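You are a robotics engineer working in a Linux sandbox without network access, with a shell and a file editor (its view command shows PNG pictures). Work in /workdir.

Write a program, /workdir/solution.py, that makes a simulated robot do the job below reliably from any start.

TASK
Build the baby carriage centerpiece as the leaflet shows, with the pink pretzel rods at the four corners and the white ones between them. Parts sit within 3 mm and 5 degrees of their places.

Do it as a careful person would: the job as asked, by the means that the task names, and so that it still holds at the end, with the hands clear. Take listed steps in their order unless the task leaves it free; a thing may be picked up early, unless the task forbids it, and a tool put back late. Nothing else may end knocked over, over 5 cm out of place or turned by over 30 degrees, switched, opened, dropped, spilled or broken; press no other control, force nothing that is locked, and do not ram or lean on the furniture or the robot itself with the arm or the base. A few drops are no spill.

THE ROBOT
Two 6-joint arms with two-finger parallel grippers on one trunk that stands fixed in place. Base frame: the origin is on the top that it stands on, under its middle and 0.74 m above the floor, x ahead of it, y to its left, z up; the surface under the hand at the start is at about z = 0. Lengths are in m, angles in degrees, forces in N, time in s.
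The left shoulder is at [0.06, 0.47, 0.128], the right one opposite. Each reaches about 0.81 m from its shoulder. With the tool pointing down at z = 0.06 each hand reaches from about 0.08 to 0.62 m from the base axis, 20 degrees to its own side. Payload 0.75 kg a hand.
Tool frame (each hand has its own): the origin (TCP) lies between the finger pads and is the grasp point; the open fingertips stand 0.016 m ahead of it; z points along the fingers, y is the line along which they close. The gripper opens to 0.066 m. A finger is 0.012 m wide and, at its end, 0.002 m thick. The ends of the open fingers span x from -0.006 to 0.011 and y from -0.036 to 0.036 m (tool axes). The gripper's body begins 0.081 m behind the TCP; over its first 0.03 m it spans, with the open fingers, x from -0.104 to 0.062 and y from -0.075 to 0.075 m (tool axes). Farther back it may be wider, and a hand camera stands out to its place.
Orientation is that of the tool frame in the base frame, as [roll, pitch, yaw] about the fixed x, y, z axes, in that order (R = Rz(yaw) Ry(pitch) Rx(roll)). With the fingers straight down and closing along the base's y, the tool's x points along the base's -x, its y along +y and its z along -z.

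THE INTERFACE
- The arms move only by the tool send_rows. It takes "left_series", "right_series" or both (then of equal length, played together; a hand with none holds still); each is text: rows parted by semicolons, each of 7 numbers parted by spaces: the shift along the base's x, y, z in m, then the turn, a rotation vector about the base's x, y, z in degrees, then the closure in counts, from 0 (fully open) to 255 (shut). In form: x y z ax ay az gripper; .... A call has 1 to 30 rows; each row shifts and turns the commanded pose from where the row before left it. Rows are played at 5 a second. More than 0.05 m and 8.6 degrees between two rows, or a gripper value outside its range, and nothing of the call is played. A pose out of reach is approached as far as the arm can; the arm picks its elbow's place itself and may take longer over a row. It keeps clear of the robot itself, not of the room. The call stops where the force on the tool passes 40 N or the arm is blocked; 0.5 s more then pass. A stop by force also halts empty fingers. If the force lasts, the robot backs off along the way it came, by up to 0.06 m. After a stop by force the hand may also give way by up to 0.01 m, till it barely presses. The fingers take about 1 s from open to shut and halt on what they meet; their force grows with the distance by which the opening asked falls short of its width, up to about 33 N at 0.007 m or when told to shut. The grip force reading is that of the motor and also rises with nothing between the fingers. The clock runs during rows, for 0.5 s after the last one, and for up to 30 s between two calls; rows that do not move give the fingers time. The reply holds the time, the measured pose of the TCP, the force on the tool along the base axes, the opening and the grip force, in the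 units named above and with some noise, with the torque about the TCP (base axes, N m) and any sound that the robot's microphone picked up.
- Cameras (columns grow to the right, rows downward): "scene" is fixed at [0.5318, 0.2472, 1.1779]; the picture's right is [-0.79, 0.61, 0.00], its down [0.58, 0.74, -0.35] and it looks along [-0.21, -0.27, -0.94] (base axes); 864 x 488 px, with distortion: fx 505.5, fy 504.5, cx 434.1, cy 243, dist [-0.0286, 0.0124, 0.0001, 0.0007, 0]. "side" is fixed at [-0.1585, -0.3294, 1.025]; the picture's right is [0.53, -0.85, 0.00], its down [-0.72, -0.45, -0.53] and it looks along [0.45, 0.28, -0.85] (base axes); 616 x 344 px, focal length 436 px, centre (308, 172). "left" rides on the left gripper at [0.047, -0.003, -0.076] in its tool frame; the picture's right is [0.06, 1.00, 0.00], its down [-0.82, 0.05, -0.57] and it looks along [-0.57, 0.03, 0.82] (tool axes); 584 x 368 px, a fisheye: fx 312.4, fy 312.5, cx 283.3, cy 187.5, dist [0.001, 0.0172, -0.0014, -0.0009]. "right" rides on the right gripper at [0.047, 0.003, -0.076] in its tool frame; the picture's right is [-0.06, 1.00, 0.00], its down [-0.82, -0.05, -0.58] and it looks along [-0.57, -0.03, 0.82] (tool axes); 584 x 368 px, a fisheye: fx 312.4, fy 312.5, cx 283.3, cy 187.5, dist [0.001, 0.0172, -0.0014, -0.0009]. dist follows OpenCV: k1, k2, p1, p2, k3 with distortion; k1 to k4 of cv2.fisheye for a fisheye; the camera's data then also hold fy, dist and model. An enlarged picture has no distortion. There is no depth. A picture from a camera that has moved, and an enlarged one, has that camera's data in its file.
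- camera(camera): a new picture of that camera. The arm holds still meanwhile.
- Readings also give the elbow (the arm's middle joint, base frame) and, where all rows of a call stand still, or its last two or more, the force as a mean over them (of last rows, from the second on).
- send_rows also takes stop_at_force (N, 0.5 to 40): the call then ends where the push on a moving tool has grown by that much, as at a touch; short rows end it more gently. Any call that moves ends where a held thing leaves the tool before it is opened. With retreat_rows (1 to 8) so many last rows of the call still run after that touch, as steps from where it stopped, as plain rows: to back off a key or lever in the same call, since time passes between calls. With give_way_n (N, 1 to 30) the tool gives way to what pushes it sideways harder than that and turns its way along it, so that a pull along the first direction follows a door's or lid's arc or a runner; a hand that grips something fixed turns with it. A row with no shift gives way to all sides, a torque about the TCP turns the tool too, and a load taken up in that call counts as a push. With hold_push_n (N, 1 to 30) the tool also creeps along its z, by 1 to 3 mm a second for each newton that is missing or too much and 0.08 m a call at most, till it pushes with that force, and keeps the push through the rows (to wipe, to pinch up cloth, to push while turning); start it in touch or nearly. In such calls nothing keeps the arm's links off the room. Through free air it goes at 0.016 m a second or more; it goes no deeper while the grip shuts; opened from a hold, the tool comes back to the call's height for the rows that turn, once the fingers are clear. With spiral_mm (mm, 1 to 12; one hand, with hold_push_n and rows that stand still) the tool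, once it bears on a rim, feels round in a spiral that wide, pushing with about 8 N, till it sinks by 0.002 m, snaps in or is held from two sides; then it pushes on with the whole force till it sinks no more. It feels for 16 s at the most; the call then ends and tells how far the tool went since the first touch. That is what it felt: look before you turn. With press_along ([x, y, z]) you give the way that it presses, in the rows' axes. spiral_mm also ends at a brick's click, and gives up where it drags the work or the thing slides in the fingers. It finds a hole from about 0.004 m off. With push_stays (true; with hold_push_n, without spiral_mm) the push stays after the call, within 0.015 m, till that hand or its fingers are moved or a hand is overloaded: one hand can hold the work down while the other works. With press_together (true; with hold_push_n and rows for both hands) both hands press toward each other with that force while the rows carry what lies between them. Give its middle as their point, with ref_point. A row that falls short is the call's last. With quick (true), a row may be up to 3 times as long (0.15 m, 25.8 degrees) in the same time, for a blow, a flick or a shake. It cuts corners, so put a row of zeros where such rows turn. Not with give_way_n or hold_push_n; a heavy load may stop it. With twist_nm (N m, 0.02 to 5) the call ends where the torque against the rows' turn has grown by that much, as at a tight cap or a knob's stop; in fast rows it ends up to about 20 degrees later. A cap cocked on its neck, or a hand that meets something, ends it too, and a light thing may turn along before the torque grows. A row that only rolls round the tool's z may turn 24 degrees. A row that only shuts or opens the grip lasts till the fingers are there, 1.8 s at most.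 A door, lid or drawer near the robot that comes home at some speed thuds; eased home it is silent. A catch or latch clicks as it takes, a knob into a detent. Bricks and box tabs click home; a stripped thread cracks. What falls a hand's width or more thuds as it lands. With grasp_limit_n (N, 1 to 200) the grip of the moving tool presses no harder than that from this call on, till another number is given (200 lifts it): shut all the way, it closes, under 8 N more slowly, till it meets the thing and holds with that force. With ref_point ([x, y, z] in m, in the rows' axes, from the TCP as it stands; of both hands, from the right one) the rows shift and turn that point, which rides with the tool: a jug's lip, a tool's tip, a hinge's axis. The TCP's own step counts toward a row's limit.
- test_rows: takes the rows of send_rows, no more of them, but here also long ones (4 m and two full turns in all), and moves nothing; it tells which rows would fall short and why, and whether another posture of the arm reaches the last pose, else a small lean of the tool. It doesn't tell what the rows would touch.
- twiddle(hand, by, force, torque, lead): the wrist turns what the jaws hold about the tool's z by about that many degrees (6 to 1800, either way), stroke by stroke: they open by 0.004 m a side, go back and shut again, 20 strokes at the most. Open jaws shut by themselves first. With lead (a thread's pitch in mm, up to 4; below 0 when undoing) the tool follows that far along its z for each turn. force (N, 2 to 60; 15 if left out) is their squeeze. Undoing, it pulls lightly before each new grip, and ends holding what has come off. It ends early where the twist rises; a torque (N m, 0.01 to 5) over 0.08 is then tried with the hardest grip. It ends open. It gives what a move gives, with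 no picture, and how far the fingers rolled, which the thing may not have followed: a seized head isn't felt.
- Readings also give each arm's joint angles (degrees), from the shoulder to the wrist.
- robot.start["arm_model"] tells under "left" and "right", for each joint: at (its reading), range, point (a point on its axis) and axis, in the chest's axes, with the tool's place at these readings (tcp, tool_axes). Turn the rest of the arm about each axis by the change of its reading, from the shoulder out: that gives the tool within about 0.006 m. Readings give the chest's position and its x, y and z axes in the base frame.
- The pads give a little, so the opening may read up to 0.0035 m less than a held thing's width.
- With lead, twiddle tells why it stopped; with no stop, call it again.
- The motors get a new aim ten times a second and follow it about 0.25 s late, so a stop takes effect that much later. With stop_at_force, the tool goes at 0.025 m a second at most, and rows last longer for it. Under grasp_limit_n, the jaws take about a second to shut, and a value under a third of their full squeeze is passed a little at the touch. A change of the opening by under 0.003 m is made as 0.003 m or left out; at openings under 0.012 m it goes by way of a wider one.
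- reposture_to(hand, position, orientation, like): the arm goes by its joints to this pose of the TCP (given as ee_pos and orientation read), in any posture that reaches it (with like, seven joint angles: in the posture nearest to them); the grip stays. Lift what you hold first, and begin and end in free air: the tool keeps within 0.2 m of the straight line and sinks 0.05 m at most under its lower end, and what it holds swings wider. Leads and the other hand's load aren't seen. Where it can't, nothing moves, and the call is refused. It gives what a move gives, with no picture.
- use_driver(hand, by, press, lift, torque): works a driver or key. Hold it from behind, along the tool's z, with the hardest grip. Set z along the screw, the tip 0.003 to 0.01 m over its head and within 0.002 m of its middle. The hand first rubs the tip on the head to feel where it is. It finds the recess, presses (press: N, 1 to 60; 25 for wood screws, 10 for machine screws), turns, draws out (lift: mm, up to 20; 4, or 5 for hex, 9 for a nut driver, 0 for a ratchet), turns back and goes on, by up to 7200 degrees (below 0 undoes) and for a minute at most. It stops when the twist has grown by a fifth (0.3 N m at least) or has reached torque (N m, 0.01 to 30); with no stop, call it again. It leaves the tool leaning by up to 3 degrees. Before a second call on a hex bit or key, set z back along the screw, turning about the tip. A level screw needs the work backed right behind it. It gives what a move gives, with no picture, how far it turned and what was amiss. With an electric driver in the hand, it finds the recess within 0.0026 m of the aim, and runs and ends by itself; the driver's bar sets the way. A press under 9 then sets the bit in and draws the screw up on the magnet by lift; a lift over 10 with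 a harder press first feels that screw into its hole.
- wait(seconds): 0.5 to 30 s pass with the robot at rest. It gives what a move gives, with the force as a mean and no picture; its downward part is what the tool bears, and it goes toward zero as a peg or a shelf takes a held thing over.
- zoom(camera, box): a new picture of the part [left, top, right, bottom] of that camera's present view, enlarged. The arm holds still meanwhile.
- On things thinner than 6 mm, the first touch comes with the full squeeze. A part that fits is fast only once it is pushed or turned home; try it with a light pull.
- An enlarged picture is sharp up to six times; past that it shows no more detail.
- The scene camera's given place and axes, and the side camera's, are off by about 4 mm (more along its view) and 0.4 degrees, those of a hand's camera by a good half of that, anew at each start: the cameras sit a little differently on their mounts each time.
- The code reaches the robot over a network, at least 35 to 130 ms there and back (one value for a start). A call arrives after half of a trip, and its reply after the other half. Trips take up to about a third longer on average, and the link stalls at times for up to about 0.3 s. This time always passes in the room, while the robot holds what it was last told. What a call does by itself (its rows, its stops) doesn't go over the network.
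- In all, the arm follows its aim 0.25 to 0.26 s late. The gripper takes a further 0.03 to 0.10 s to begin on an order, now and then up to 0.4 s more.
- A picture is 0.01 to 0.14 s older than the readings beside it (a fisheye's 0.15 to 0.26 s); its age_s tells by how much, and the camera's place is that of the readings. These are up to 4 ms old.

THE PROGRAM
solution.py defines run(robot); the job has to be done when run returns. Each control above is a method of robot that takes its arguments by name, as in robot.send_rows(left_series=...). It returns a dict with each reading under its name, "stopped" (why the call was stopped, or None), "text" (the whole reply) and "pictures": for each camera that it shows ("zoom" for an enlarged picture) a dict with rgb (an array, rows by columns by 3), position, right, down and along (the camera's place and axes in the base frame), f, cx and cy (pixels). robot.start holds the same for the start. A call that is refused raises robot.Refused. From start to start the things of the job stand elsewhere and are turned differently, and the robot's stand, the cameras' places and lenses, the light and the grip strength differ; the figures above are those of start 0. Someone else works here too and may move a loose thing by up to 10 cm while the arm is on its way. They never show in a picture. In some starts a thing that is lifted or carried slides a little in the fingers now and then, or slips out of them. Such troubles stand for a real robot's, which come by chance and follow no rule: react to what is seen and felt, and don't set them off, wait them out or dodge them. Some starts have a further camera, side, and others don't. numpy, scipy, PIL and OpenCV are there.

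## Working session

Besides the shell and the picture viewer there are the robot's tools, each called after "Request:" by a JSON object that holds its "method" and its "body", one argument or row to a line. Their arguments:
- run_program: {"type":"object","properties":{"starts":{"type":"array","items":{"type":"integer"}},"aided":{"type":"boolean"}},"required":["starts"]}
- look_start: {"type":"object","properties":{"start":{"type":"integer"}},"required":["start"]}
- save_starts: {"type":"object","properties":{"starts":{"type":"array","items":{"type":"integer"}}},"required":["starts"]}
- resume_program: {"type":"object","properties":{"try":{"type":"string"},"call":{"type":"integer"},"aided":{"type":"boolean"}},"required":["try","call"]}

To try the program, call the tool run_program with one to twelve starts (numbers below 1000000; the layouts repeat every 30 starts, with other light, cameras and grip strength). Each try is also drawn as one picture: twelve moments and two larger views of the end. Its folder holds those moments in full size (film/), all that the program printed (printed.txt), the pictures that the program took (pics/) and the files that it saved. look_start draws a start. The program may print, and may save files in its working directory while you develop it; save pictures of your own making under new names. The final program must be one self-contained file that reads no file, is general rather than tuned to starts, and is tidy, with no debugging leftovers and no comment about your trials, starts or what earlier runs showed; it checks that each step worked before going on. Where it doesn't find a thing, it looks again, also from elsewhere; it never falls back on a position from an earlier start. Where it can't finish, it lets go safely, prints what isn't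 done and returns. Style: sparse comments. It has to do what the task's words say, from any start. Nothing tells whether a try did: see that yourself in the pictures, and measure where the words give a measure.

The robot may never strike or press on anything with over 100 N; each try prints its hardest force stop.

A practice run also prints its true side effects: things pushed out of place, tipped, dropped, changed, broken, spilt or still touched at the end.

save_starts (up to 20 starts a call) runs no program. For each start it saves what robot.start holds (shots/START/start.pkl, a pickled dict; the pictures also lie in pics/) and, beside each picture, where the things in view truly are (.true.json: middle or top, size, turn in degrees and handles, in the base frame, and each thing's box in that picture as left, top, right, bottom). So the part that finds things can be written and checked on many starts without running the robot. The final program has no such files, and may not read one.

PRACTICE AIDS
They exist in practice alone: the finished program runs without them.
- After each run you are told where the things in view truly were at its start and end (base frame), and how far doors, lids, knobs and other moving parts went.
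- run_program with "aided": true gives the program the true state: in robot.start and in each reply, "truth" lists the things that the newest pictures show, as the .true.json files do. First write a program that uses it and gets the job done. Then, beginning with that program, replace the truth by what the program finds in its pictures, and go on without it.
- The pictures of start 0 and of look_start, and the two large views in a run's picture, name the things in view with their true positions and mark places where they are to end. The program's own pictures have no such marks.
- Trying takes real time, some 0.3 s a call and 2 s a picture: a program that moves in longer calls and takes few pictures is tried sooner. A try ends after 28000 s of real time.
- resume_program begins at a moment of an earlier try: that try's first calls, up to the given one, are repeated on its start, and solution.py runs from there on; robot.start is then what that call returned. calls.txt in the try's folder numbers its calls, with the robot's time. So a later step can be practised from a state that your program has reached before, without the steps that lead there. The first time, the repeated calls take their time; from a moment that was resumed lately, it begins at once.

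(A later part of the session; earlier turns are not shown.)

Request:
{"method": "run_program", "body": {
  "starts": [90,91,92,94,96,97,99,100,103,104,107,109]
}}

```text
start 90: the program ran to its end; ended at 2314 s after 1340 calls; force stops 0; side effects: none; picture: runs/024_start90/film.png
truly, at the start (base frame, m): carriage chassis middle [0.307, -0.012, 0.056], turned -140.0 degrees; long side panel middle [0.338, 0.28, 0.035], turned -65.0 degrees; short end panel middle [0.27, 0.303, 0.035], turned -65.0 degrees; long side panel middle [0.385, 0.302, 0.035], turned -65.0 degrees; short end panel middle [0.312, 0.213, 0.035], turned -65.0 degrees; carriage wheel middle [0.186, 0.259, 0.035], turned -65.0 degrees; carriage wheel middle [0.223, 0.177, 0.035], turned -65.0 degrees; carriage wheel middle [0.226, 0.278, 0.035], turned -65.0 degrees; carriage wheel middle [0.264, 0.196, 0.035], turned -65.0 degrees; carriage deck middle [0.533, -0.305, 0.026], turned 126.0 degrees; carriage hood middle [0.319, -0.228, 0.03], turned -76.0 degrees; carriage handle middle [0.12, -0.174, 0.005], turned -150.0 degrees; heart sign middle [0.373, -0.353, 0.113], turned -98.0 degrees; pink pretzel rod middle [0.28, -0.31, 0.073], turned -98.0 degrees; white pretzel rod middle [0.323, -0.316, 0.073], turned -98.0 degrees; pink pretzel rod middle [0.318, -0.355, 0.073], turned -98.0 degrees
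truly, at the end (base frame, m): carriage chassis middle [0.218, -0.026, 0.056], turned 10.0 degrees; long side panel middle [0.225, -0.064, 0.072], turned -170.0 degrees; long side panel middle [0.21, 0.013, 0.072], turned 11.0 degrees; short end panel middle [0.302, -0.01, 0.072], turned -79.0 degrees; carriage wheel middle [0.173, -0.091, 0.029], turned 10.0 degrees; carriage wheel middle [0.283, -0.071, 0.029], turned -170.0 degrees; carriage wheel middle [0.153, 0.02, 0.029], turned 10.0 degrees; carriage wheel middle [0.263, 0.041, 0.029], turned -169.0 degrees; carriage deck middle [0.218, -0.026, 0.126], turned -170.0 degrees; carriage hood middle [0.286, -0.013, 0.156], turned -170.0 degrees; carriage handle middle [0.116, -0.043, 0.144], turned -170.0 degrees; heart sign middle [0.199, -0.031, 0.211], turned -169.0 degrees; pink pretzel rod middle [0.155, -0.002, 0.171], turned 175.0 degrees; white pretzel rod middle [0.205, -0.063, 0.171], turned -35.0 degrees; pink pretzel rod middle [0.166, -0.068, 0.171], turned -125.0 degrees; white pretzel rod middle [0.192, 0.005, 0.171], turned -81.0 degrees
The carriage is built.
real 3778s cpu 454s calls 1340

start 91: the program ran to its end; ended at 1885 s after 1140 calls; force stops 0; side effects: none; picture: runs/024_start91/film.png
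truly, at the start (base frame, m): carriage chassis middle [0.33, -0.035, 0.056], turned -113.0 degrees; long side panel middle [0.353, 0.279, 0.035], turned -115.0 degrees; short end panel middle [0.327, 0.347, 0.035], turned -115.0 degrees; long side panel middle [0.4, 0.257, 0.035], turned -115.0 degrees; short end panel middle [0.284, 0.256, 0.035], turned -115.0 degrees; carriage wheel middle [0.239, 0.382, 0.035], turned -115.0 degrees; carriage wheel middle [0.2, 0.301, 0.035], turned -115.0 degrees; carriage wheel middle [0.279, 0.363, 0.035], turned -115.0 degrees; carriage wheel middle [0.241, 0.282, 0.035], turned -115.0 degrees; carriage deck middle [0.507, -0.308, 0.026], turned -7.0 degrees; carriage hood middle [0.299, -0.218, 0.03], turned -74.0 degrees; carriage handle middle [0.42, -0.427, 0.005], turned 7.0 degrees; heart sign middle [0.33, -0.333, 0.113], turned -91.0 degrees; pink pretzel rod middle [0.232, -0.302, 0.073], turned -91.0 degrees; white pretzel rod middle [0.276, -0.302, 0.073], turned -91.0 degrees; pink pretzel rod middle [0.275, -0.342, 0.073], turned -91.0 degrees
truly, at the end (base frame, m): carriage chassis middle [0.221, -0.035, 0.056], turned 6.0 degrees; long side panel middle [0.226, -0.074, 0.072], turned 6.0 degrees; short end panel middle [0.136, -0.044, 0.072], turned 96.0 degrees; long side panel middle [0.217, 0.004, 0.072], turned 6.0 degrees; short end panel middle [0.307, -0.025, 0.072], turned 96.0 degrees; carriage wheel middle [0.16, 0.015, 0.029], turned 6.0 degrees; carriage wheel middle [0.283, -0.085, 0.029], turned -174.0 degrees; carriage wheel middle [0.271, 0.027, 0.029], turned 6.0 degrees; carriage wheel middle [0.172, -0.098, 0.029], turned -174.0 degrees; carriage deck middle [0.221, -0.035, 0.126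], turned -174.0 degrees; carriage hood middle [0.288, -0.027, 0.156], turned -174.0 degrees; carriage handle middle [0.118, -0.046, 0.144], turned -174.0 degrees; heart sign middle [0.201, -0.038, 0.211], turned -174.0 degrees; pink pretzel rod middle [0.242, -0.068, 0.171], turned -144.0 degrees; white pretzel rod middle [0.204, -0.07, 0.171], turned -39.0 degrees; pink pretzel rod middle [0.166, -0.074, 0.171], turned -24.0 degrees
The carriage is built.
real 2995s cpu 265s calls 1140

start 92: the program ran to its end; ended at 1762 s after 1048 calls; force stops 0; side effects: none; picture: runs/024_start92/film.png
truly, at the start (base frame, m): carriage chassis middle [0.281, -0.009, 0.056], turned -131.0 degrees; long side panel middle [0.341, 0.262, 0.035], turned -89.0 degrees; short end panel middle [0.288, 0.311, 0.035], turned -89.0 degrees; long side panel middle [0.393, 0.263, 0.035], turned -89.0 degrees; short end panel middle [0.29, 0.211, 0.035], turned -89.0 degrees; carriage wheel middle [0.193, 0.303, 0.035], turned -89.0 degrees; carriage wheel middle [0.195, 0.213, 0.035], turned -89.0 degrees; carriage wheel middle [0.238, 0.304, 0.035], turned -89.0 degrees; carriage wheel middle [0.24, 0.214, 0.035], turned -89.0 degrees; carriage deck middle [0.609, -0.362, 0.026], turned -152.0 degrees; carriage hood middle [0.4, -0.192, 0.03], turned -85.0 degrees; carriage handle middle [0.227, -0.197, 0.005], turned -104.0 degrees; heart sign middle [0.339, -0.376, 0.113], turned -96.0 degrees; pink pretzel rod middle [0.243, -0.338, 0.073], turned -94.0 degrees; white pretzel rod middle [0.291, -0.339, 0.073], turned -95.0 degrees; pink pretzel rod middle [0.284, -0.378, 0.073], turned -93.0 degrees
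truly, at the end (base frame, m): carriage chassis middle [0.218, -0.03, 0.056], turned 11.0 degrees; long side panel middle [0.225, -0.068, 0.072], turned -169.0 degrees; short end panel middle [0.134, -0.046, 0.072], turned 101.0 degrees; long side panel middle [0.211, 0.009, 0.072], turned 11.0 degrees; short end panel middle [0.302, -0.013, 0.072], turned 102.0 degrees; carriage wheel middle [0.152, 0.015, 0.029], turned 11.0 degrees; carriage wheel middle [0.283, -0.074, 0.029], turned 11.0 degrees; carriage wheel middle [0.262, 0.037, 0.029], turned 11.0 degrees; carriage wheel middle [0.173, -0.096, 0.029], turned -169.0 degrees; carriage deck middle [0.217, -0.03, 0.126], turned -169.0 degrees; carriage hood middle [0.284, -0.016, 0.156], turned -169.0 degrees; carriage handle middle [0.116, -0.05, 0.144], turned -169.0 degrees; heart sign middle [0.199, -0.035, 0.211], turned -168.0 degrees; pink pretzel rod middle [0.167, -0.075, 0.171], turned 61.0 degrees; white pretzel rod middle [0.204, -0.068, 0.171], turned -33.0 degrees; pink pretzel rod middle [0.153, -0.007, 0.171], turned 4.0 degrees
The carriage is built.
real 2917s cpu 311s calls 1048

start 94: the program ran to its end; ended at 1793 s after 1146 calls; force stops 0; side effects: none; picture: runs/024_start94/film.png
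truly, at the start (base frame, m): carriage chassis middle [0.378, 0.032, 0.056], turned -91.0 degrees; long side panel middle [0.362, 0.317, 0.035], turned -79.0 degrees; short end panel middle [0.302, 0.356, 0.035], turned -79.0 degrees; long side panel middle [0.413, 0.326, 0.035], turned -79.0 degrees; short end panel middle [0.32, 0.258, 0.035], turned -79.0 degrees; carriage wheel middle [0.209, 0.334, 0.035], turned -79.0 degrees; carriage wheel middle [0.226, 0.245, 0.035], turned -79.0 degrees; carriage wheel middle [0.254, 0.342, 0.035], turned -79.0 degrees; carriage wheel middle [0.27, 0.254, 0.035], turned -79.0 degrees; carriage deck middle [0.564, -0.227, 0.026], turned -115.0 degrees; carriage hood middle [0.371, -0.138, 0.03], turned -81.0 degrees; carriage handle middle [0.176, -0.159, 0.005], turned -171.0 degrees; heart sign middle [0.295, -0.284, 0.113], turned -56.0 degrees; pink pretzel rod middle [0.197, -0.314, 0.073], turned -56.0 degrees; white pretzel rod middle [0.233, -0.289, 0.073], turned -56.0 degrees; pink pretzel rod middle [0.256, -0.322, 0.073], turned -56.0 degrees
truly, at the end (base frame, m): carriage chassis middle [0.249, -0.017, 0.056], turned 15.0 degrees; long side panel middle [0.258, -0.055, 0.072], turned 15.0 degrees; short end panel middle [0.166, -0.038, 0.072], turned 105.0 degrees; long side panel middle [0.239, 0.021, 0.072], turned 14.0 degrees; short end panel middle [0.332, 0.005, 0.072], turned 105.0 degrees; carriage wheel middle [0.289, 0.052, 0.029], turned 14.0 degrees; carriage wheel middle [0.209, -0.085, 0.029], turned 15.0 degrees; carriage wheel middle [0.18, 0.024, 0.029], turned 15.0 degrees; carriage wheel middle [0.317, -0.058, 0.029], turned -166.0 degrees; carriage deck middle [0.249, -0.016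, 0.126], turned -165.0 degrees; carriage hood middle [0.315, 0.001, 0.156], turned -165.0 degrees; carriage handle middle [0.149, -0.042, 0.144], turned -165.0 degrees; heart sign middle [0.23, -0.021, 0.211], turned 15.0 degrees; pink pretzel rod middle [0.184, 0.002, 0.171], turned -15.0 degrees; white pretzel rod middle [0.239, -0.054, 0.171], turned -15.0 degrees; pink pretzel rod middle [0.202, -0.064, 0.171], turned -30.0 degrees
The carriage is built.
real 3037s cpu 278s calls 1146

start 96: the program ran to its end; ended at 2063 s after 1218 calls; force stops 0; side effects: none; picture: runs/024_start96/film.png
truly, at the start (base frame, m): carriage chassis middle [0.36, 0.048, 0.056], turned -90.0 degrees; long side panel middle [0.367, 0.284, 0.035], turned -89.0 degrees; short end panel middle [0.314, 0.333, 0.035], turned -89.0 degrees; long side panel middle [0.419, 0.285, 0.035], turned -89.0 degrees; short end panel middle [0.316, 0.233, 0.035], turned -89.0 degrees; carriage wheel middle [0.22, 0.326, 0.035], turned -89.0 degrees; carriage wheel middle [0.221, 0.236, 0.035], turned -89.0 degrees; carriage wheel middle [0.264, 0.327, 0.035], turned -89.0 degrees; carriage wheel middle [0.266, 0.237, 0.035], turned -89.0 degrees; carriage deck middle [0.509, -0.325, 0.026], turned -96.0 degrees; carriage hood middle [0.335, -0.144, 0.03], turned -59.0 degrees; carriage handle middle [0.362, -0.496, 0.005], turned 71.0 degrees; heart sign middle [0.308, -0.36, 0.113], turned -87.0 degrees; pink pretzel rod middle [0.208, -0.335, 0.073], turned -87.0 degrees; white pretzel rod middle [0.252, -0.333, 0.073], turned -87.0 degrees; pink pretzel rod middle [0.254, -0.373, 0.073], turned -87.0 degrees
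truly, at the end (base frame, m): carriage chassis middle [0.226, -0.031, 0.056], turned 12.0 degrees; long side panel middle [0.234, -0.069, 0.072], turned -168.0 degrees; short end panel middle [0.142, -0.049, 0.072], turned 102.0 degrees; long side panel middle [0.218, 0.007, 0.072], turned 12.0 degrees; short end panel middle [0.31, -0.012, 0.072], turned 102.0 degrees; carriage wheel middle [0.269, 0.036, 0.029], turned 13.0 degrees; carriage wheel middle [0.183, -0.098, 0.029], turned 12.0 degrees; carriage wheel middle [0.159, 0.012, 0.029], turned 11.0 degrees; carriage wheel middle [0.293, -0.074, 0.029], turned 12.0 degrees; carriage deck middle [0.226, -0.031, 0.126], turned -168.0 degrees; carriage hood middle [0.294, -0.018, 0.156], turned -168.0 degrees; carriage handle middle [0.125, -0.053, 0.144], turned -168.0 degrees; heart sign middle [0.207, -0.033, 0.211], turned 11.0 degrees; pink pretzel rod middle [0.177, -0.076, 0.171], turned 62.0 degrees; white pretzel rod middle [0.214, -0.068, 0.171], turned -33.0 degrees; pink pretzel rod middle [0.162, -0.011, 0.171], turned 4.0 degrees
The carriage is built.
real 3165s cpu 326s calls 1218

start 97: the program ran to its end; ended at 1103 s after 690 calls; force stops 0; side effects: wc wheel0 is still touched; picture: runs/024_start97/film.png
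truly, at the start (base frame, m): carriage chassis middle [0.316, -0.019, 0.056], turned -149.0 degrees; long side panel middle [0.314, 0.275, 0.035], turned -112.0 degrees; short end panel middle [0.285, 0.341, 0.035], turned -112.0 degrees; long side panel middle [0.363, 0.256, 0.035], turned -112.0 degrees; short end panel middle [0.248, 0.248, 0.035], turned -112.0 degrees; carriage wheel middle [0.195, 0.371, 0.035], turned -112.0 degrees; carriage wheel middle [0.161, 0.288, 0.035], turned -112.0 degrees; carriage wheel middle [0.236, 0.355, 0.035], turned -112.0 degrees; carriage wheel middle [0.203, 0.271, 0.035], turned -112.0 degrees; carriage deck middle [0.532, -0.277, 0.026], turned 21.0 degrees; carriage hood middle [0.342, -0.223, 0.03], turned -108.0 degrees; carriage handle middle [0.219, -0.181, 0.005], turned -16.0 degrees; heart sign middle [0.287, -0.346, 0.113], turned -77.0 degrees; pink pretzel rod middle [0.185, -0.338, 0.073], turned -77.0 degrees; white pretzel rod middle [0.228, -0.329, 0.073], turned -77.0 degrees; pink pretzel rod middle [0.236, -0.368, 0.073], turned -77.0 degrees
truly, at the end (base frame, m): carriage chassis middle [0.282, -0.051, 0.056], turned 57.0 degrees; long side panel middle [0.315, -0.073, 0.072], turned 57.0 degrees; short end panel middle [0.235, -0.123, 0.072], turned 147.0 degrees; long side panel middle [0.25, -0.03, 0.072], turned 57.0 degrees; short end panel middle [0.329, 0.021, 0.072], turned 147.0 degrees; carriage wheel middle [0.184, -0.059, 0.028], turned 54.0 degrees; carriage wheel middle [0.36, -0.035, 0.029], turned -123.0 degrees; carriage wheel middle [0.266, 0.026, 0.029], turned 57.0 degrees; carriage wheel middle [0.298, -0.129, 0.029], turned -123.0 degrees; carriage deck middle [0.282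, -0.051, 0.126], turned -123.0 degrees; carriage hood middle [0.342, -0.223, 0.03], turned -108.0 degrees; carriage handle middle [0.219, -0.181, 0.005], turned -16.0 degrees; heart sign middle [0.287, -0.346, 0.113], turned -77.0 degrees; pink pretzel rod middle [0.185, -0.338, 0.073], turned -77.0 degrees; white pretzel rod middle [0.228, -0.329, 0.073], turned -77.0 degrees; pink pretzel rod middle [0.236, -0.368, 0.073], turned -77.0 degrees
Stopped: the left arm was stopped on its way.
Not in place: wheel (1), hood (1), handle (1), white rod (4), pink rod (4), sign (1).
real 2103s cpu 256s calls 690

start 99: the program ran to its end; ended at 1841 s after 1057 calls; force stops 0; side effects: none; picture: runs/024_start99/film.png
truly, at the start (base frame, m): carriage chassis middle [0.259, 0.0, 0.056], turned 61.0 degrees; long side panel middle [0.359, 0.309, 0.035], turned -79.0 degrees; short end panel middle [0.299, 0.348, 0.035], turned -79.0 degrees; long side panel middle [0.41, 0.319, 0.035], turned -79.0 degrees; short end panel middle [0.317, 0.25, 0.035], turned -79.0 degrees; carriage wheel middle [0.206, 0.326, 0.035], turned -79.0 degrees; carriage wheel middle [0.223, 0.237, 0.035], turned -79.0 degrees; carriage wheel middle [0.251, 0.334, 0.035], turned -79.0 degrees; carriage wheel middle [0.267, 0.246, 0.035], turned -79.0 degrees; carriage deck middle [0.477, -0.282, 0.026], turned -105.0 degrees; carriage hood middle [0.292, -0.189, 0.03], turned -118.0 degrees; carriage handle middle [0.586, -0.484, 0.005], turned 141.0 degrees; heart sign middle [0.349, -0.369, 0.113], turned -98.0 degrees; pink pretzel rod middle [0.256, -0.325, 0.073], turned -98.0 degrees; white pretzel rod middle [0.299, -0.332, 0.073], turned -98.0 degrees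; pink pretzel rod middle [0.293, -0.371, 0.073], turned -98.0 degrees
truly, at the end (base frame, m): carriage chassis middle [0.223, -0.033, 0.056], turned -152.0 degrees; long side panel middle [0.242, -0.068, 0.072], turned -152.0 degrees; short end panel middle [0.147, -0.073, 0.072], turned 118.0 degrees; long side panel middle [0.205, 0.002, 0.072], turned 28.0 degrees; short end panel middle [0.3, 0.006, 0.072], turned 118.0 degrees; carriage wheel middle [0.147, -0.01, 0.029], turned 27.0 degrees; carriage wheel middle [0.2, -0.11, 0.029], turned 28.0 degrees; carriage wheel middle [0.247, 0.042, 0.029], turned 28.0 degrees; carriage wheel middle [0.299, -0.057, 0.029], turned -153.0 degrees; carriage deck middle [0.223, -0.034, 0.126], turned -152.0 degrees; carriage hood middle [0.282, -0.001, 0.156], turned -152.0 degrees; carriage handle middle [0.132, -0.083, 0.144], turned -152.0 degrees; heart sign middle [0.206, -0.044, 0.211], turned -152.0 degrees; pink pretzel rod middle [0.256, -0.055, 0.171], turned 162.0 degrees; white pretzel rod middle [0.222, -0.072, 0.171], turned -31.0 degrees; pink pretzel rod middle [0.189, -0.091, 0.171], turned -2.0 degrees
The carriage is built.
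real 2798s cpu 286s calls 1057

start 100: the program ran to its end; ended at 2793 s after 1586 calls; force stops 0; side effects: none; picture: runs/024_start100/film.png
truly, at the start (base frame, m): carriage chassis middle [0.242, 0.009, 0.056], turned 86.0 degrees; long side panel middle [0.359, 0.302, 0.035], turned -82.0 degrees; short end panel middle [0.301, 0.344, 0.035], turned -82.0 degrees; long side panel middle [0.411, 0.308, 0.035], turned -82.0 degrees; short end panel middle [0.314, 0.245, 0.035], turned -82.0 degrees; carriage wheel middle [0.208, 0.327, 0.035], turned -82.0 degrees; carriage wheel middle [0.22, 0.238, 0.035], turned -82.0 degrees; carriage wheel middle [0.252, 0.333, 0.035], turned -82.0 degrees; carriage wheel middle [0.264, 0.244, 0.035], turned -82.0 degrees; carriage deck middle [0.415, -0.24, 0.026], turned -90.0 degrees; carriage hood middle [0.389, -0.042, 0.03], turned -122.0 degrees; carriage handle middle [0.312, -0.494, 0.005], turned 144.0 degrees; heart sign middle [0.313, -0.278, 0.113], turned -90.0 degrees; pink pretzel rod middle [0.215, -0.249, 0.073], turned -90.0 degrees; white pretzel rod middle [0.259, -0.248, 0.073], turned -90.0 degrees; pink pretzel rod middle [0.259, -0.288, 0.073], turned -90.0 degrees
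truly, at the end (base frame, m): carriage chassis middle [0.256, -0.006, 0.056], turned 74.0 degrees; long side panel middle [0.219, 0.005, 0.072], turned -106.0 degrees; short end panel middle [0.279, 0.078, 0.072], turned -16.0 degrees; long side panel middle [0.294, -0.016, 0.072], turned -106.0 degrees; short end panel middle [0.234, -0.089, 0.072], turned -15.0 degrees; carriage wheel middle [0.295, -0.075, 0.029], turned -106.0 degrees; carriage wheel middle [0.187, -0.044, 0.029], turned 74.0 degrees; carriage wheel middle [0.325, 0.033, 0.029], turned -106.0 degrees; carriage wheel middle [0.216, 0.064, 0.029], turned 74.0 degrees; carriage deck middle [0.256, -0.005, 0.126], turned 74.0 degrees; carriage hood middle [0.238, -0.07, 0.156], turned 77.0 degrees; carriage handle middle [0.283, 0.095, 0.144], turned 74.0 degrees; heart sign middle [-0.077, 0.168, 0.004], turned 49.0 degrees; pink pretzel rod middle [0.244, 0.059, 0.171], turned -61.0 degrees; white pretzel rod middle [0.228, 0.024, 0.171], turned -150.0 degrees; pink pretzel rod middle [0.303, 0.048, 0.171], turned -121.0 degrees
Stopped: there is no way to fit the sign.
Not in place: sign (1).
real 4526s cpu 577s calls 1586

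start 103: the program ran to its end; ended at 1746 s after 1009 calls; force stops 0; side effects: none; picture: runs/024_start103/film.png
truly, at the start (base frame, m): carriage chassis middle [0.215, -0.028, 0.056], turned 175.0 degrees; long side panel middle [0.381, 0.24, 0.035], turned -112.0 degrees; short end panel middle [0.351, 0.306, 0.035], turned -112.0 degrees; long side panel middle [0.43, 0.221, 0.035], turned -112.0 degrees; short end panel middle [0.314, 0.213, 0.035], turned -112.0 degrees; carriage wheel middle [0.261, 0.336, 0.035], turned -112.0 degrees; carriage wheel middle [0.228, 0.253, 0.035], turned -112.0 degrees; carriage wheel middle [0.303, 0.32, 0.035], turned -112.0 degrees; carriage wheel middle [0.27, 0.236, 0.035], turned -112.0 degrees; carriage deck middle [0.507, -0.33, 0.026], turned 14.0 degrees; carriage hood middle [0.384, -0.115, 0.03], turned -85.0 degrees; carriage handle middle [0.211, -0.434, 0.019], turned 97.0 degrees; heart sign middle [0.344, -0.326, 0.113], turned -96.0 degrees; pink pretzel rod middle [0.249, -0.286, 0.073], turned -96.0 degrees; white pretzel rod middle [0.293, -0.29, 0.073], turned -96.0 degrees; pink pretzel rod middle [0.289, -0.33, 0.073], turned -96.0 degrees
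truly, at the end (base frame, m): carriage chassis middle [0.189, -0.033, 0.056], turned 45.0 degrees; long side panel middle [0.217, -0.06, 0.072], turned -134.0 degrees; short end panel middle [0.25, 0.028, 0.072], turned 135.0 degrees; long side panel middle [0.162, -0.006, 0.072], turned -134.0 degrees; short end panel middle [0.128, -0.095, 0.072], turned 136.0 degrees; carriage wheel middle [0.19, -0.113, 0.029], turned -135.0 degrees; carriage wheel middle [0.188, 0.046, 0.029], turned 45.0 degrees; carriage wheel middle [0.268, -0.033, 0.029], turned -135.0 degrees; carriage wheel middle [0.11, -0.034, 0.029], turned 45.0 degrees; carriage deck middle [0.188, -0.033, 0.126], turned -135.0 degrees; carriage hood middle [0.236, 0.017, 0.156], turned -135.0 degrees; carriage handle middle [0.116, -0.106, 0.144], turned -135.0 degrees; heart sign middle [0.173, -0.049, 0.211], turned 45.0 degrees; pink pretzel rod middle [0.123, -0.05, 0.171], turned 90.0 degrees; white pretzel rod middle [0.15, -0.022, 0.171], turned 1.0 degrees; pink pretzel rod middle [0.172, -0.098, 0.171], turned 15.0 degrees
The carriage is built.
real 2846s cpu 294s calls 1009

start 104: the program ran to its end; ended at 2630 s after 1661 calls; force stops 1, the hardest at 40 N; side effects: none; picture: runs/024_start104/film.png
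truly, at the start (base frame, m): carriage chassis middle [0.376, -0.006, 0.056], turned 78.0 degrees; long side panel middle [0.376, 0.28, 0.035], turned -86.0 degrees; short end panel middle [0.321, 0.327, 0.035], turned -86.0 degrees; long side panel middle [0.428, 0.284, 0.035], turned -86.0 degrees; short end panel middle [0.327, 0.227, 0.035], turned -86.0 degrees; carriage wheel middle [0.227, 0.316, 0.035], turned -86.0 degrees; carriage wheel middle [0.232, 0.226, 0.035], turned -86.0 degrees; carriage wheel middle [0.272, 0.319, 0.035], turned -86.0 degrees; carriage wheel middle [0.277, 0.229, 0.035], turned -86.0 degrees; carriage deck middle [0.535, -0.364, 0.026], turned -48.0 degrees; carriage hood middle [0.301, -0.206, 0.03], turned -51.0 degrees; carriage handle middle [0.171, -0.164, 0.005], turned 77.0 degrees; heart sign middle [0.345, -0.385, 0.113], turned -97.0 degrees; pink pretzel rod middle [0.251, -0.343, 0.073], turned -97.0 degrees; white pretzel rod middle [0.295, -0.349, 0.073], turned -97.0 degrees; pink pretzel rod middle [0.29, -0.388, 0.073], turned -97.0 degrees
truly, at the end (base frame, m): carriage chassis middle [0.237, -0.027, 0.056], turned -152.0 degrees; long side panel middle [0.255, -0.061, 0.072], turned -152.0 degrees; short end panel middle [0.161, -0.067, 0.072], turned 118.0 degrees; long side panel middle [0.219, 0.008, 0.072], turned 28.0 degrees; short end panel middle [0.313, 0.013, 0.072], turned 118.0 degrees; carriage wheel middle [0.26, 0.049, 0.029], turned 28.0 degrees; carriage wheel middle [0.213, -0.102, 0.029], turned 28.0 degrees; carriage wheel middle [0.16, -0.002, 0.029], turned 28.0 degrees; carriage wheel middle [0.312, -0.05, 0.029], turned -152.0 degrees; carriage deck middle [0.236, -0.026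, 0.126], turned -152.0 degrees; carriage hood middle [0.296, 0.006, 0.156], turned -152.0 degrees; carriage handle middle [0.144, -0.074, 0.144], turned -152.0 degrees; heart sign middle [0.217, -0.036, 0.211], turned 28.0 degrees; pink pretzel rod middle [0.169, -0.024, 0.171], turned 178.0 degrees; white pretzel rod middle [0.233, -0.066, 0.171], turned -32.0 degrees; pink pretzel rod middle [0.2, -0.084, 0.171], turned -3.0 degrees
The carriage is built.
real 4280s cpu 625s calls 1661

start 107: the program ran to its end; ended at 2188 s after 1272 calls; force stops 0; side effects: none; picture: runs/024_start107/film.png
truly, at the start (base frame, m): carriage chassis middle [0.386, 0.003, 0.056], turned 99.0 degrees; long side panel middle [0.309, 0.271, 0.035], turned -112.0 degrees; short end panel middle [0.279, 0.336, 0.035], turned -112.0 degrees; long side panel middle [0.357, 0.252, 0.035], turned -112.0 degrees; short end panel middle [0.242, 0.243, 0.035], turned -112.0 degrees; carriage wheel middle [0.189, 0.367, 0.035], turned -112.0 degrees; carriage wheel middle [0.156, 0.283, 0.035], turned -112.0 degrees; carriage wheel middle [0.231, 0.35, 0.035], turned -112.0 degrees; carriage wheel middle [0.198, 0.266, 0.035], turned -112.0 degrees; carriage deck middle [0.55, -0.221, 0.026], turned 171.0 degrees; carriage hood middle [0.265, -0.174, 0.03], turned -64.0 degrees; carriage handle middle [0.119, -0.076, 0.005], turned -75.0 degrees; heart sign middle [0.292, -0.336, 0.113], turned -66.0 degrees; pink pretzel rod middle [0.19, -0.349, 0.073], turned -66.0 degrees; white pretzel rod middle [0.23, -0.331, 0.073], turned -66.0 degrees; pink pretzel rod middle [0.246, -0.367, 0.073], turned -66.0 degrees
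truly, at the end (base frame, m): carriage chassis middle [0.267, -0.027, 0.056], turned 10.0 degrees; long side panel middle [0.26, 0.012, 0.072], turned 10.0 degrees; long side panel middle [0.273, -0.065, 0.072], turned -170.0 degrees; short end panel middle [0.182, -0.041, 0.072], turned -80.0 degrees; carriage wheel middle [0.202, 0.019, 0.029], turned 10.0 degrees; carriage wheel middle [0.332, -0.072, 0.029], turned -170.0 degrees; carriage wheel middle [0.221, -0.091, 0.029], turned -170.0 degrees; carriage wheel middle [0.312, 0.038, 0.029], turned 11.0 degrees; carriage deck middle [0.267, -0.026, 0.126], turned -170.0 degrees; carriage hood middle [0.335, -0.015, 0.156], turned -170.0 degrees; carriage handle middle [0.165, -0.044, 0.144], turned -170.0 degrees; heart sign middle [0.247, -0.029, 0.211], turned 10.0 degrees; pink pretzel rod middle [0.204, -0.002, 0.171], turned -75.0 degrees; white pretzel rod middle [0.254, -0.064, 0.171], turned -20.0 degrees; pink pretzel rod middle [0.216, -0.069, 0.171], turned -35.0 degrees; white pretzel rod middle [0.241, 0.004, 0.171], turned -126.0 degrees
The carriage is built.
real 3486s cpu 381s calls 1272

start 109: the program ran to its end; ended at 1751 s after 1054 calls; force stops 0; side effects: none; picture: runs/024_start109/film.png
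truly, at the start (base frame, m): carriage chassis middle [0.19, -0.073, 0.056], turned -2.0 degrees; long side panel middle [0.398, 0.273, 0.035], turned -82.0 degrees; short end panel middle [0.34, 0.315, 0.035], turned -82.0 degrees; long side panel middle [0.45, 0.28, 0.035], turned -82.0 degrees; short end panel middle [0.354, 0.216, 0.035], turned -82.0 degrees; carriage wheel middle [0.246, 0.296, 0.035], turned -82.0 degrees; carriage wheel middle [0.259, 0.207, 0.035], turned -82.0 degrees; carriage wheel middle [0.291, 0.303, 0.035], turned -82.0 degrees; carriage wheel middle [0.304, 0.214, 0.035], turned -82.0 degrees; carriage deck middle [0.465, -0.256, 0.026], turned -92.0 degrees; carriage hood middle [0.37, -0.081, 0.03], turned -66.0 degrees; carriage handle middle [0.093, -0.227, 0.005], turned -98.0 degrees; heart sign middle [0.36, -0.354, 0.113], turned -92.0 degrees; pink pretzel rod middle [0.263, -0.321, 0.073], turned -92.0 degrees; white pretzel rod middle [0.307, -0.322, 0.073], turned -92.0 degrees; pink pretzel rod middle [0.306, -0.362, 0.073], turned -92.0 degrees
truly, at the end (base frame, m): carriage chassis middle [0.217, -0.03, 0.056], turned -172.0 degrees; long side panel middle [0.222, -0.069, 0.072], turned 8.0 degrees; short end panel middle [0.132, -0.042, 0.072], turned 98.0 degrees; long side panel middle [0.212, 0.008, 0.072], turned 8.0 degrees; short end panel middle [0.303, -0.019, 0.072], turned 98.0 degrees; carriage wheel middle [0.154, 0.018, 0.029], turned -174.0 degrees; carriage wheel middle [0.28, -0.078, 0.029], turned 7.0 degrees; carriage wheel middle [0.17, -0.094, 0.029], turned 8.0 degrees; carriage wheel middle [0.265, 0.033, 0.029], turned 9.0 degrees; carriage deck middle [0.217, -0.03, 0.126], turned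 -172.0 degrees; carriage hood middle [0.285, -0.02, 0.156], turned -172.0 degrees; carriage handle middle [0.115, -0.044, 0.144], turned -172.0 degrees; heart sign middle [0.196, -0.03, 0.211], turned -172.0 degrees; pink pretzel rod middle [0.164, -0.071, 0.171], turned 158.0 degrees; white pretzel rod middle [0.202, -0.066, 0.171], turned -40.0 degrees; pink pretzel rod middle [0.154, -0.003, 0.171], turned -7.0 degrees
The carriage is built.
real 2854s cpu 275s calls 1054
```

```bash
cd /workdir; grep -v -E "vantage" runs/024_start97/trace.txt | awk '$1>440' | cut -c1-170 | head -90
```

```text
447 764s close in wheel 0.79 [ -1.02  -1.96 -44.8    0.05   0.55   0.42]
449 766s close in wheel 0.8 [ -0.15  -1.01 -22.08   0.3   -0.17   0.28]
454 774s gripped wheel 53.9 [ 0.14 -1.15  0.02  0.29  0.12  0.15]
455 777s lifted 53.9
462 812s watch [0.66] [0.75] [41.48  8.31] 0.63 [-1.31  0.36 -1.08]
467 816s rethink wheel 1 0.55 0.63 [-0.44 -0.68 -1.07 -1.46  0.06 -0.04]
467 816s watch [0.68 0.84 0.77] [0.68 0.6  0.5 ] [30.17  1.98] 0.26 [ 0.45 -0.24  0.06]
470 820s watch [0.68] [0.69] [25.2   0.64] 0.27 [0.53 0.06 0.19]
473 824s watch [0.72] [0.7] [24.24  3.41] 0.27 [-0.09  0.11  0.15]
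476 827s watch [0.71] [0.7] [24.08  3.78] 0.26 [-0.22  0.2   0.26]
479 830s watch [0.76 0.82] [0.72 0.62] [22.95  1.55] 0.39 [ 0.4   0.3  -3.12]
479 830s peck 0 0.95
483 835s rethink wheel 1 0.59 0.69 [ 0.15 -0.13 -1.83 -1.17 -0.07 -0.53]
483 835s watch [0.71 0.82] [0.71 0.57] [25.07  2.5 ] 0.3 [0.06 0.03 0.17]
486 838s watch [0.75 0.82] [0.73 0.6 ] [21.95  1.06] 0.39 [ 0.27  0.11 -3.49]
486 838s peck 1 -0.05
489 843s watch [0.7] [0.72] [25.77  3.14] 0.35 [ 0.18 -0.04 -0.04]
492 846s watch [0.76 0.83] [0.75 0.62] [22.93  1.65] 0.36 [ 0.41  0.37 -3.08]
492 846s peck 2 0.93
495 850s watch [0.72] [0.74] [25.53  2.43] 0.34 [ 0.06 -0.07 -0.07]
498 853s rethink wheel 1 0.64 0.66 [ 0.02 -0.27  1.5  -0.93  0.03  0.07]
498 853s watch [0.73 0.83] [0.74 0.59] [21.    1.63] 0.36 [-0.16  0.15 -2.73]
498 853s peck 3 -1.0
504 872s watch [0.67] [0.73] [39.65  2.91] 0.51 [ 0.21  0.49 -2.95]
508 876s watch [0.69 0.82] [0.71 0.67] [31.13  2.18] 0.29 [ 0.2   0.13 -0.16]
512 880s rethink wheel 2 0.64 0.64 [-0.1   0.12  0.23  0.43 -0.13 -0.19]
512 880s watch [0.68 0.72] [0.   0.72] [25.13  3.92] 0.29 [ 0.33 -0.03  0.01]
516 886s rethink wheel 2 0.63 0.63 [-0.04  0.09  0.09  0.38  0.04 -0.13]
516 886s watch [0.69 0.73] [0.   0.71] [26.84  1.13] 0.28 [ 0.5 -0.2 -0.1]
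519 890s rethink wheel 2 0.64 0.64 [-0.02  0.11  0.19  0.31  0.13 -0.18]
519 890s watch [0.69 0.74] [0.   0.71] [25.24  3.05] 0.26 [-0.    0.1  -0.04]
522 894s rethink wheel 2 0.53 0.6 [-0.04  1.13  2.93  1.59  0.07 -0.03]
522 894s watch [0.68 0.73] [0.71 0.54] [21.93  2.79] 0.17 [-0.99  0.25 -3.32]
522 894s peck 4 -0.07
526 898s rethink wheel 2 0.58 0.59 [ 0.13  1.18  3.18  1.52 -0.37  0.12]
526 898s watch [0.68 0.72] [0.74 0.54] [21.89  3.06] 0.14 [-1.24  0.8  -2.98]
531 903s watch [0.67 0.7 ] [0.73 0.55] [22.01  3.37] 0.13 [-1.22  0.92 -3.02]
536 905s rethink wheel 2 0.56 0.61 [ 0.12  1.03  2.3   1.58 -0.03  0.08]
536 905s watch [0.67 0.71] [0.7  0.55] [22.4   3.43] 0.13 [-0.98  0.72 -2.98]
541 909s watch [0.67 0.72] [0.69 0.57] [22.31  3.86] 0.16 [-0.96  0.85 -3.04]
541 909s peck 5 0.31
546 912s watch [0.68 0.71] [0.71 0.56] [22.27  4.03] 0.14 [-0.97  0.98 -3.  ]
551 915s watch [0.67 0.69] [0.71 0.57] [22.19  4.14] 0.13 [-0.97  1.04 -3.01]
556 918s watch [0.68 0.7 ] [0.73 0.56] [22.13  4.24] 0.12 [-0.97  1.05 -3.01]
561 920s watch [0.68 0.71] [0.72 0.58] [22.07  4.31] 0.15 [-0.95  1.15 -3.04]
561 920s peck 6 0.07
567 926s TROUBLE the left arm is held up
567 926s shove [ 0.2 -0. ] -99.0 right deck [12.   12.    0.12  8.07  0.    0.    0.    0.44  0.    0.    1.48  1.48  0.3 ] [0.22 0.22 0.16 0.44 0.   0.64 0.64 0.7  0.17 
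575 940s TROUBLE the left arm was stopped on its way
575 940s shove [ 0.2 -0. ] -99.0 right deck [12.   12.    0.12  8.04  0.    0.    0.    0.44  0.    0.    1.48  1.48  0.3 ] [0.22 0.22 0.16 0.44 0.   0.64 0.64 0.7  0.17 
583 956s TROUBLE the left arm was stopped on its way
583 956s shove [ 0.2 -0. ] -99.0 right deck [12.   12.    0.12  8.01  0.    0.    0.    0.44  0.    0.    1.48  1.48  0.3 ] [0.22 0.22 0.16 0.44 0.   0.64 0.64 0.7  0.17 
591 972s TROUBLE the left arm was stopped on its way
591 972s shove [ 0.2 -0. ] -99.0 right deck [12.   12.    0.12  7.99  0.    0.    0.    0.44  0.    0.    1.48  1.48  0.3 ] [0.22 0.22 0.16 0.44 0.   0.64 0.64 0.7  0.17 
599 987s TROUBLE the left arm was stopped on its way
599 987s shove [ 0.2 -0. ] -99.0 right deck [12.   12.    0.12  7.98  0.    0.    0.    0.45  0.    0.    1.48  1.48  0.3 ] [0.22 0.22 0.17 0.44 0.   0.64 0.64 0.7  0.17 
607 1002s TROUBLE the left arm was stopped on its way
607 1002s shove [ 0.2 -0. ] -99.0 right deck [12.   12.    0.12  7.96  0.    0.    0.    0.45  0.    0.    1.48  1.48  0.3 ] [0.22 0.22 0.17 0.44 0.   0.64 0.64 0.7  0.17
615 1017s TROUBLE the left arm was stopped on its way
615 1017s shove [ 0.2 -0. ] -99.0 right deck [12.   12.    0.12  7.94  0.    0.    0.    0.45  0.    0.    1.48  1.48  0.3 ] [0.22 0.22 0.17 0.44 0.   0.64 0.64 0.7  0.17
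623 1033s TROUBLE the left arm was stopped on its way
623 1033s shove [ 0.2 -0. ] -99.0 right deck [12.   12.    0.12  7.92  0.    0.    0.    0.45  0.    0.    1.48  1.48  0.3 ] [0.21 0.21 0.17 0.44 0.   0.64 0.64 0.7  0.17
631 1047s TROUBLE the left arm was stopped on its way
631 1047s shove [ 0.2 -0. ] -99.0 right deck [12.   12.    0.12  7.9   0.    0.    0.    0.46  0.    0.    1.48  1.48  0.3 ] [0.21 0.21 0.17 0.44 0.   0.64 0.64 0.7  0.17
639 1062s TROUBLE the left arm was stopped on its way
642 1065s TROUBLE the left arm was stopped on its way
645 1067s TROUBLE the left arm was stopped on its way
648 1070s TROUBLE the left arm was stopped on its way
651 1072s TROUBLE the left arm was stopped on its way
654 1074s TROUBLE the left arm was stopped on its way
657 1077s TROUBLE the left arm was stopped on its way
660 1079s TROUBLE the left arm was stopped on its way
663 1081s TROUBLE the left arm was stopped on its way
666 1084s TROUBLE the left arm was stopped on its way
669 1086s TROUBLE the left arm was stopped on its way
672 1088s TROUBLE the left arm was stopped on its way
675 1091s TROUBLE the left arm was stopped on its way
678 1093s TROUBLE the left arm was stopped on its way
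681 1096s TROUBLE the left arm was stopped on its way
684 1098s TROUBLE the left arm was stopped on its way
```

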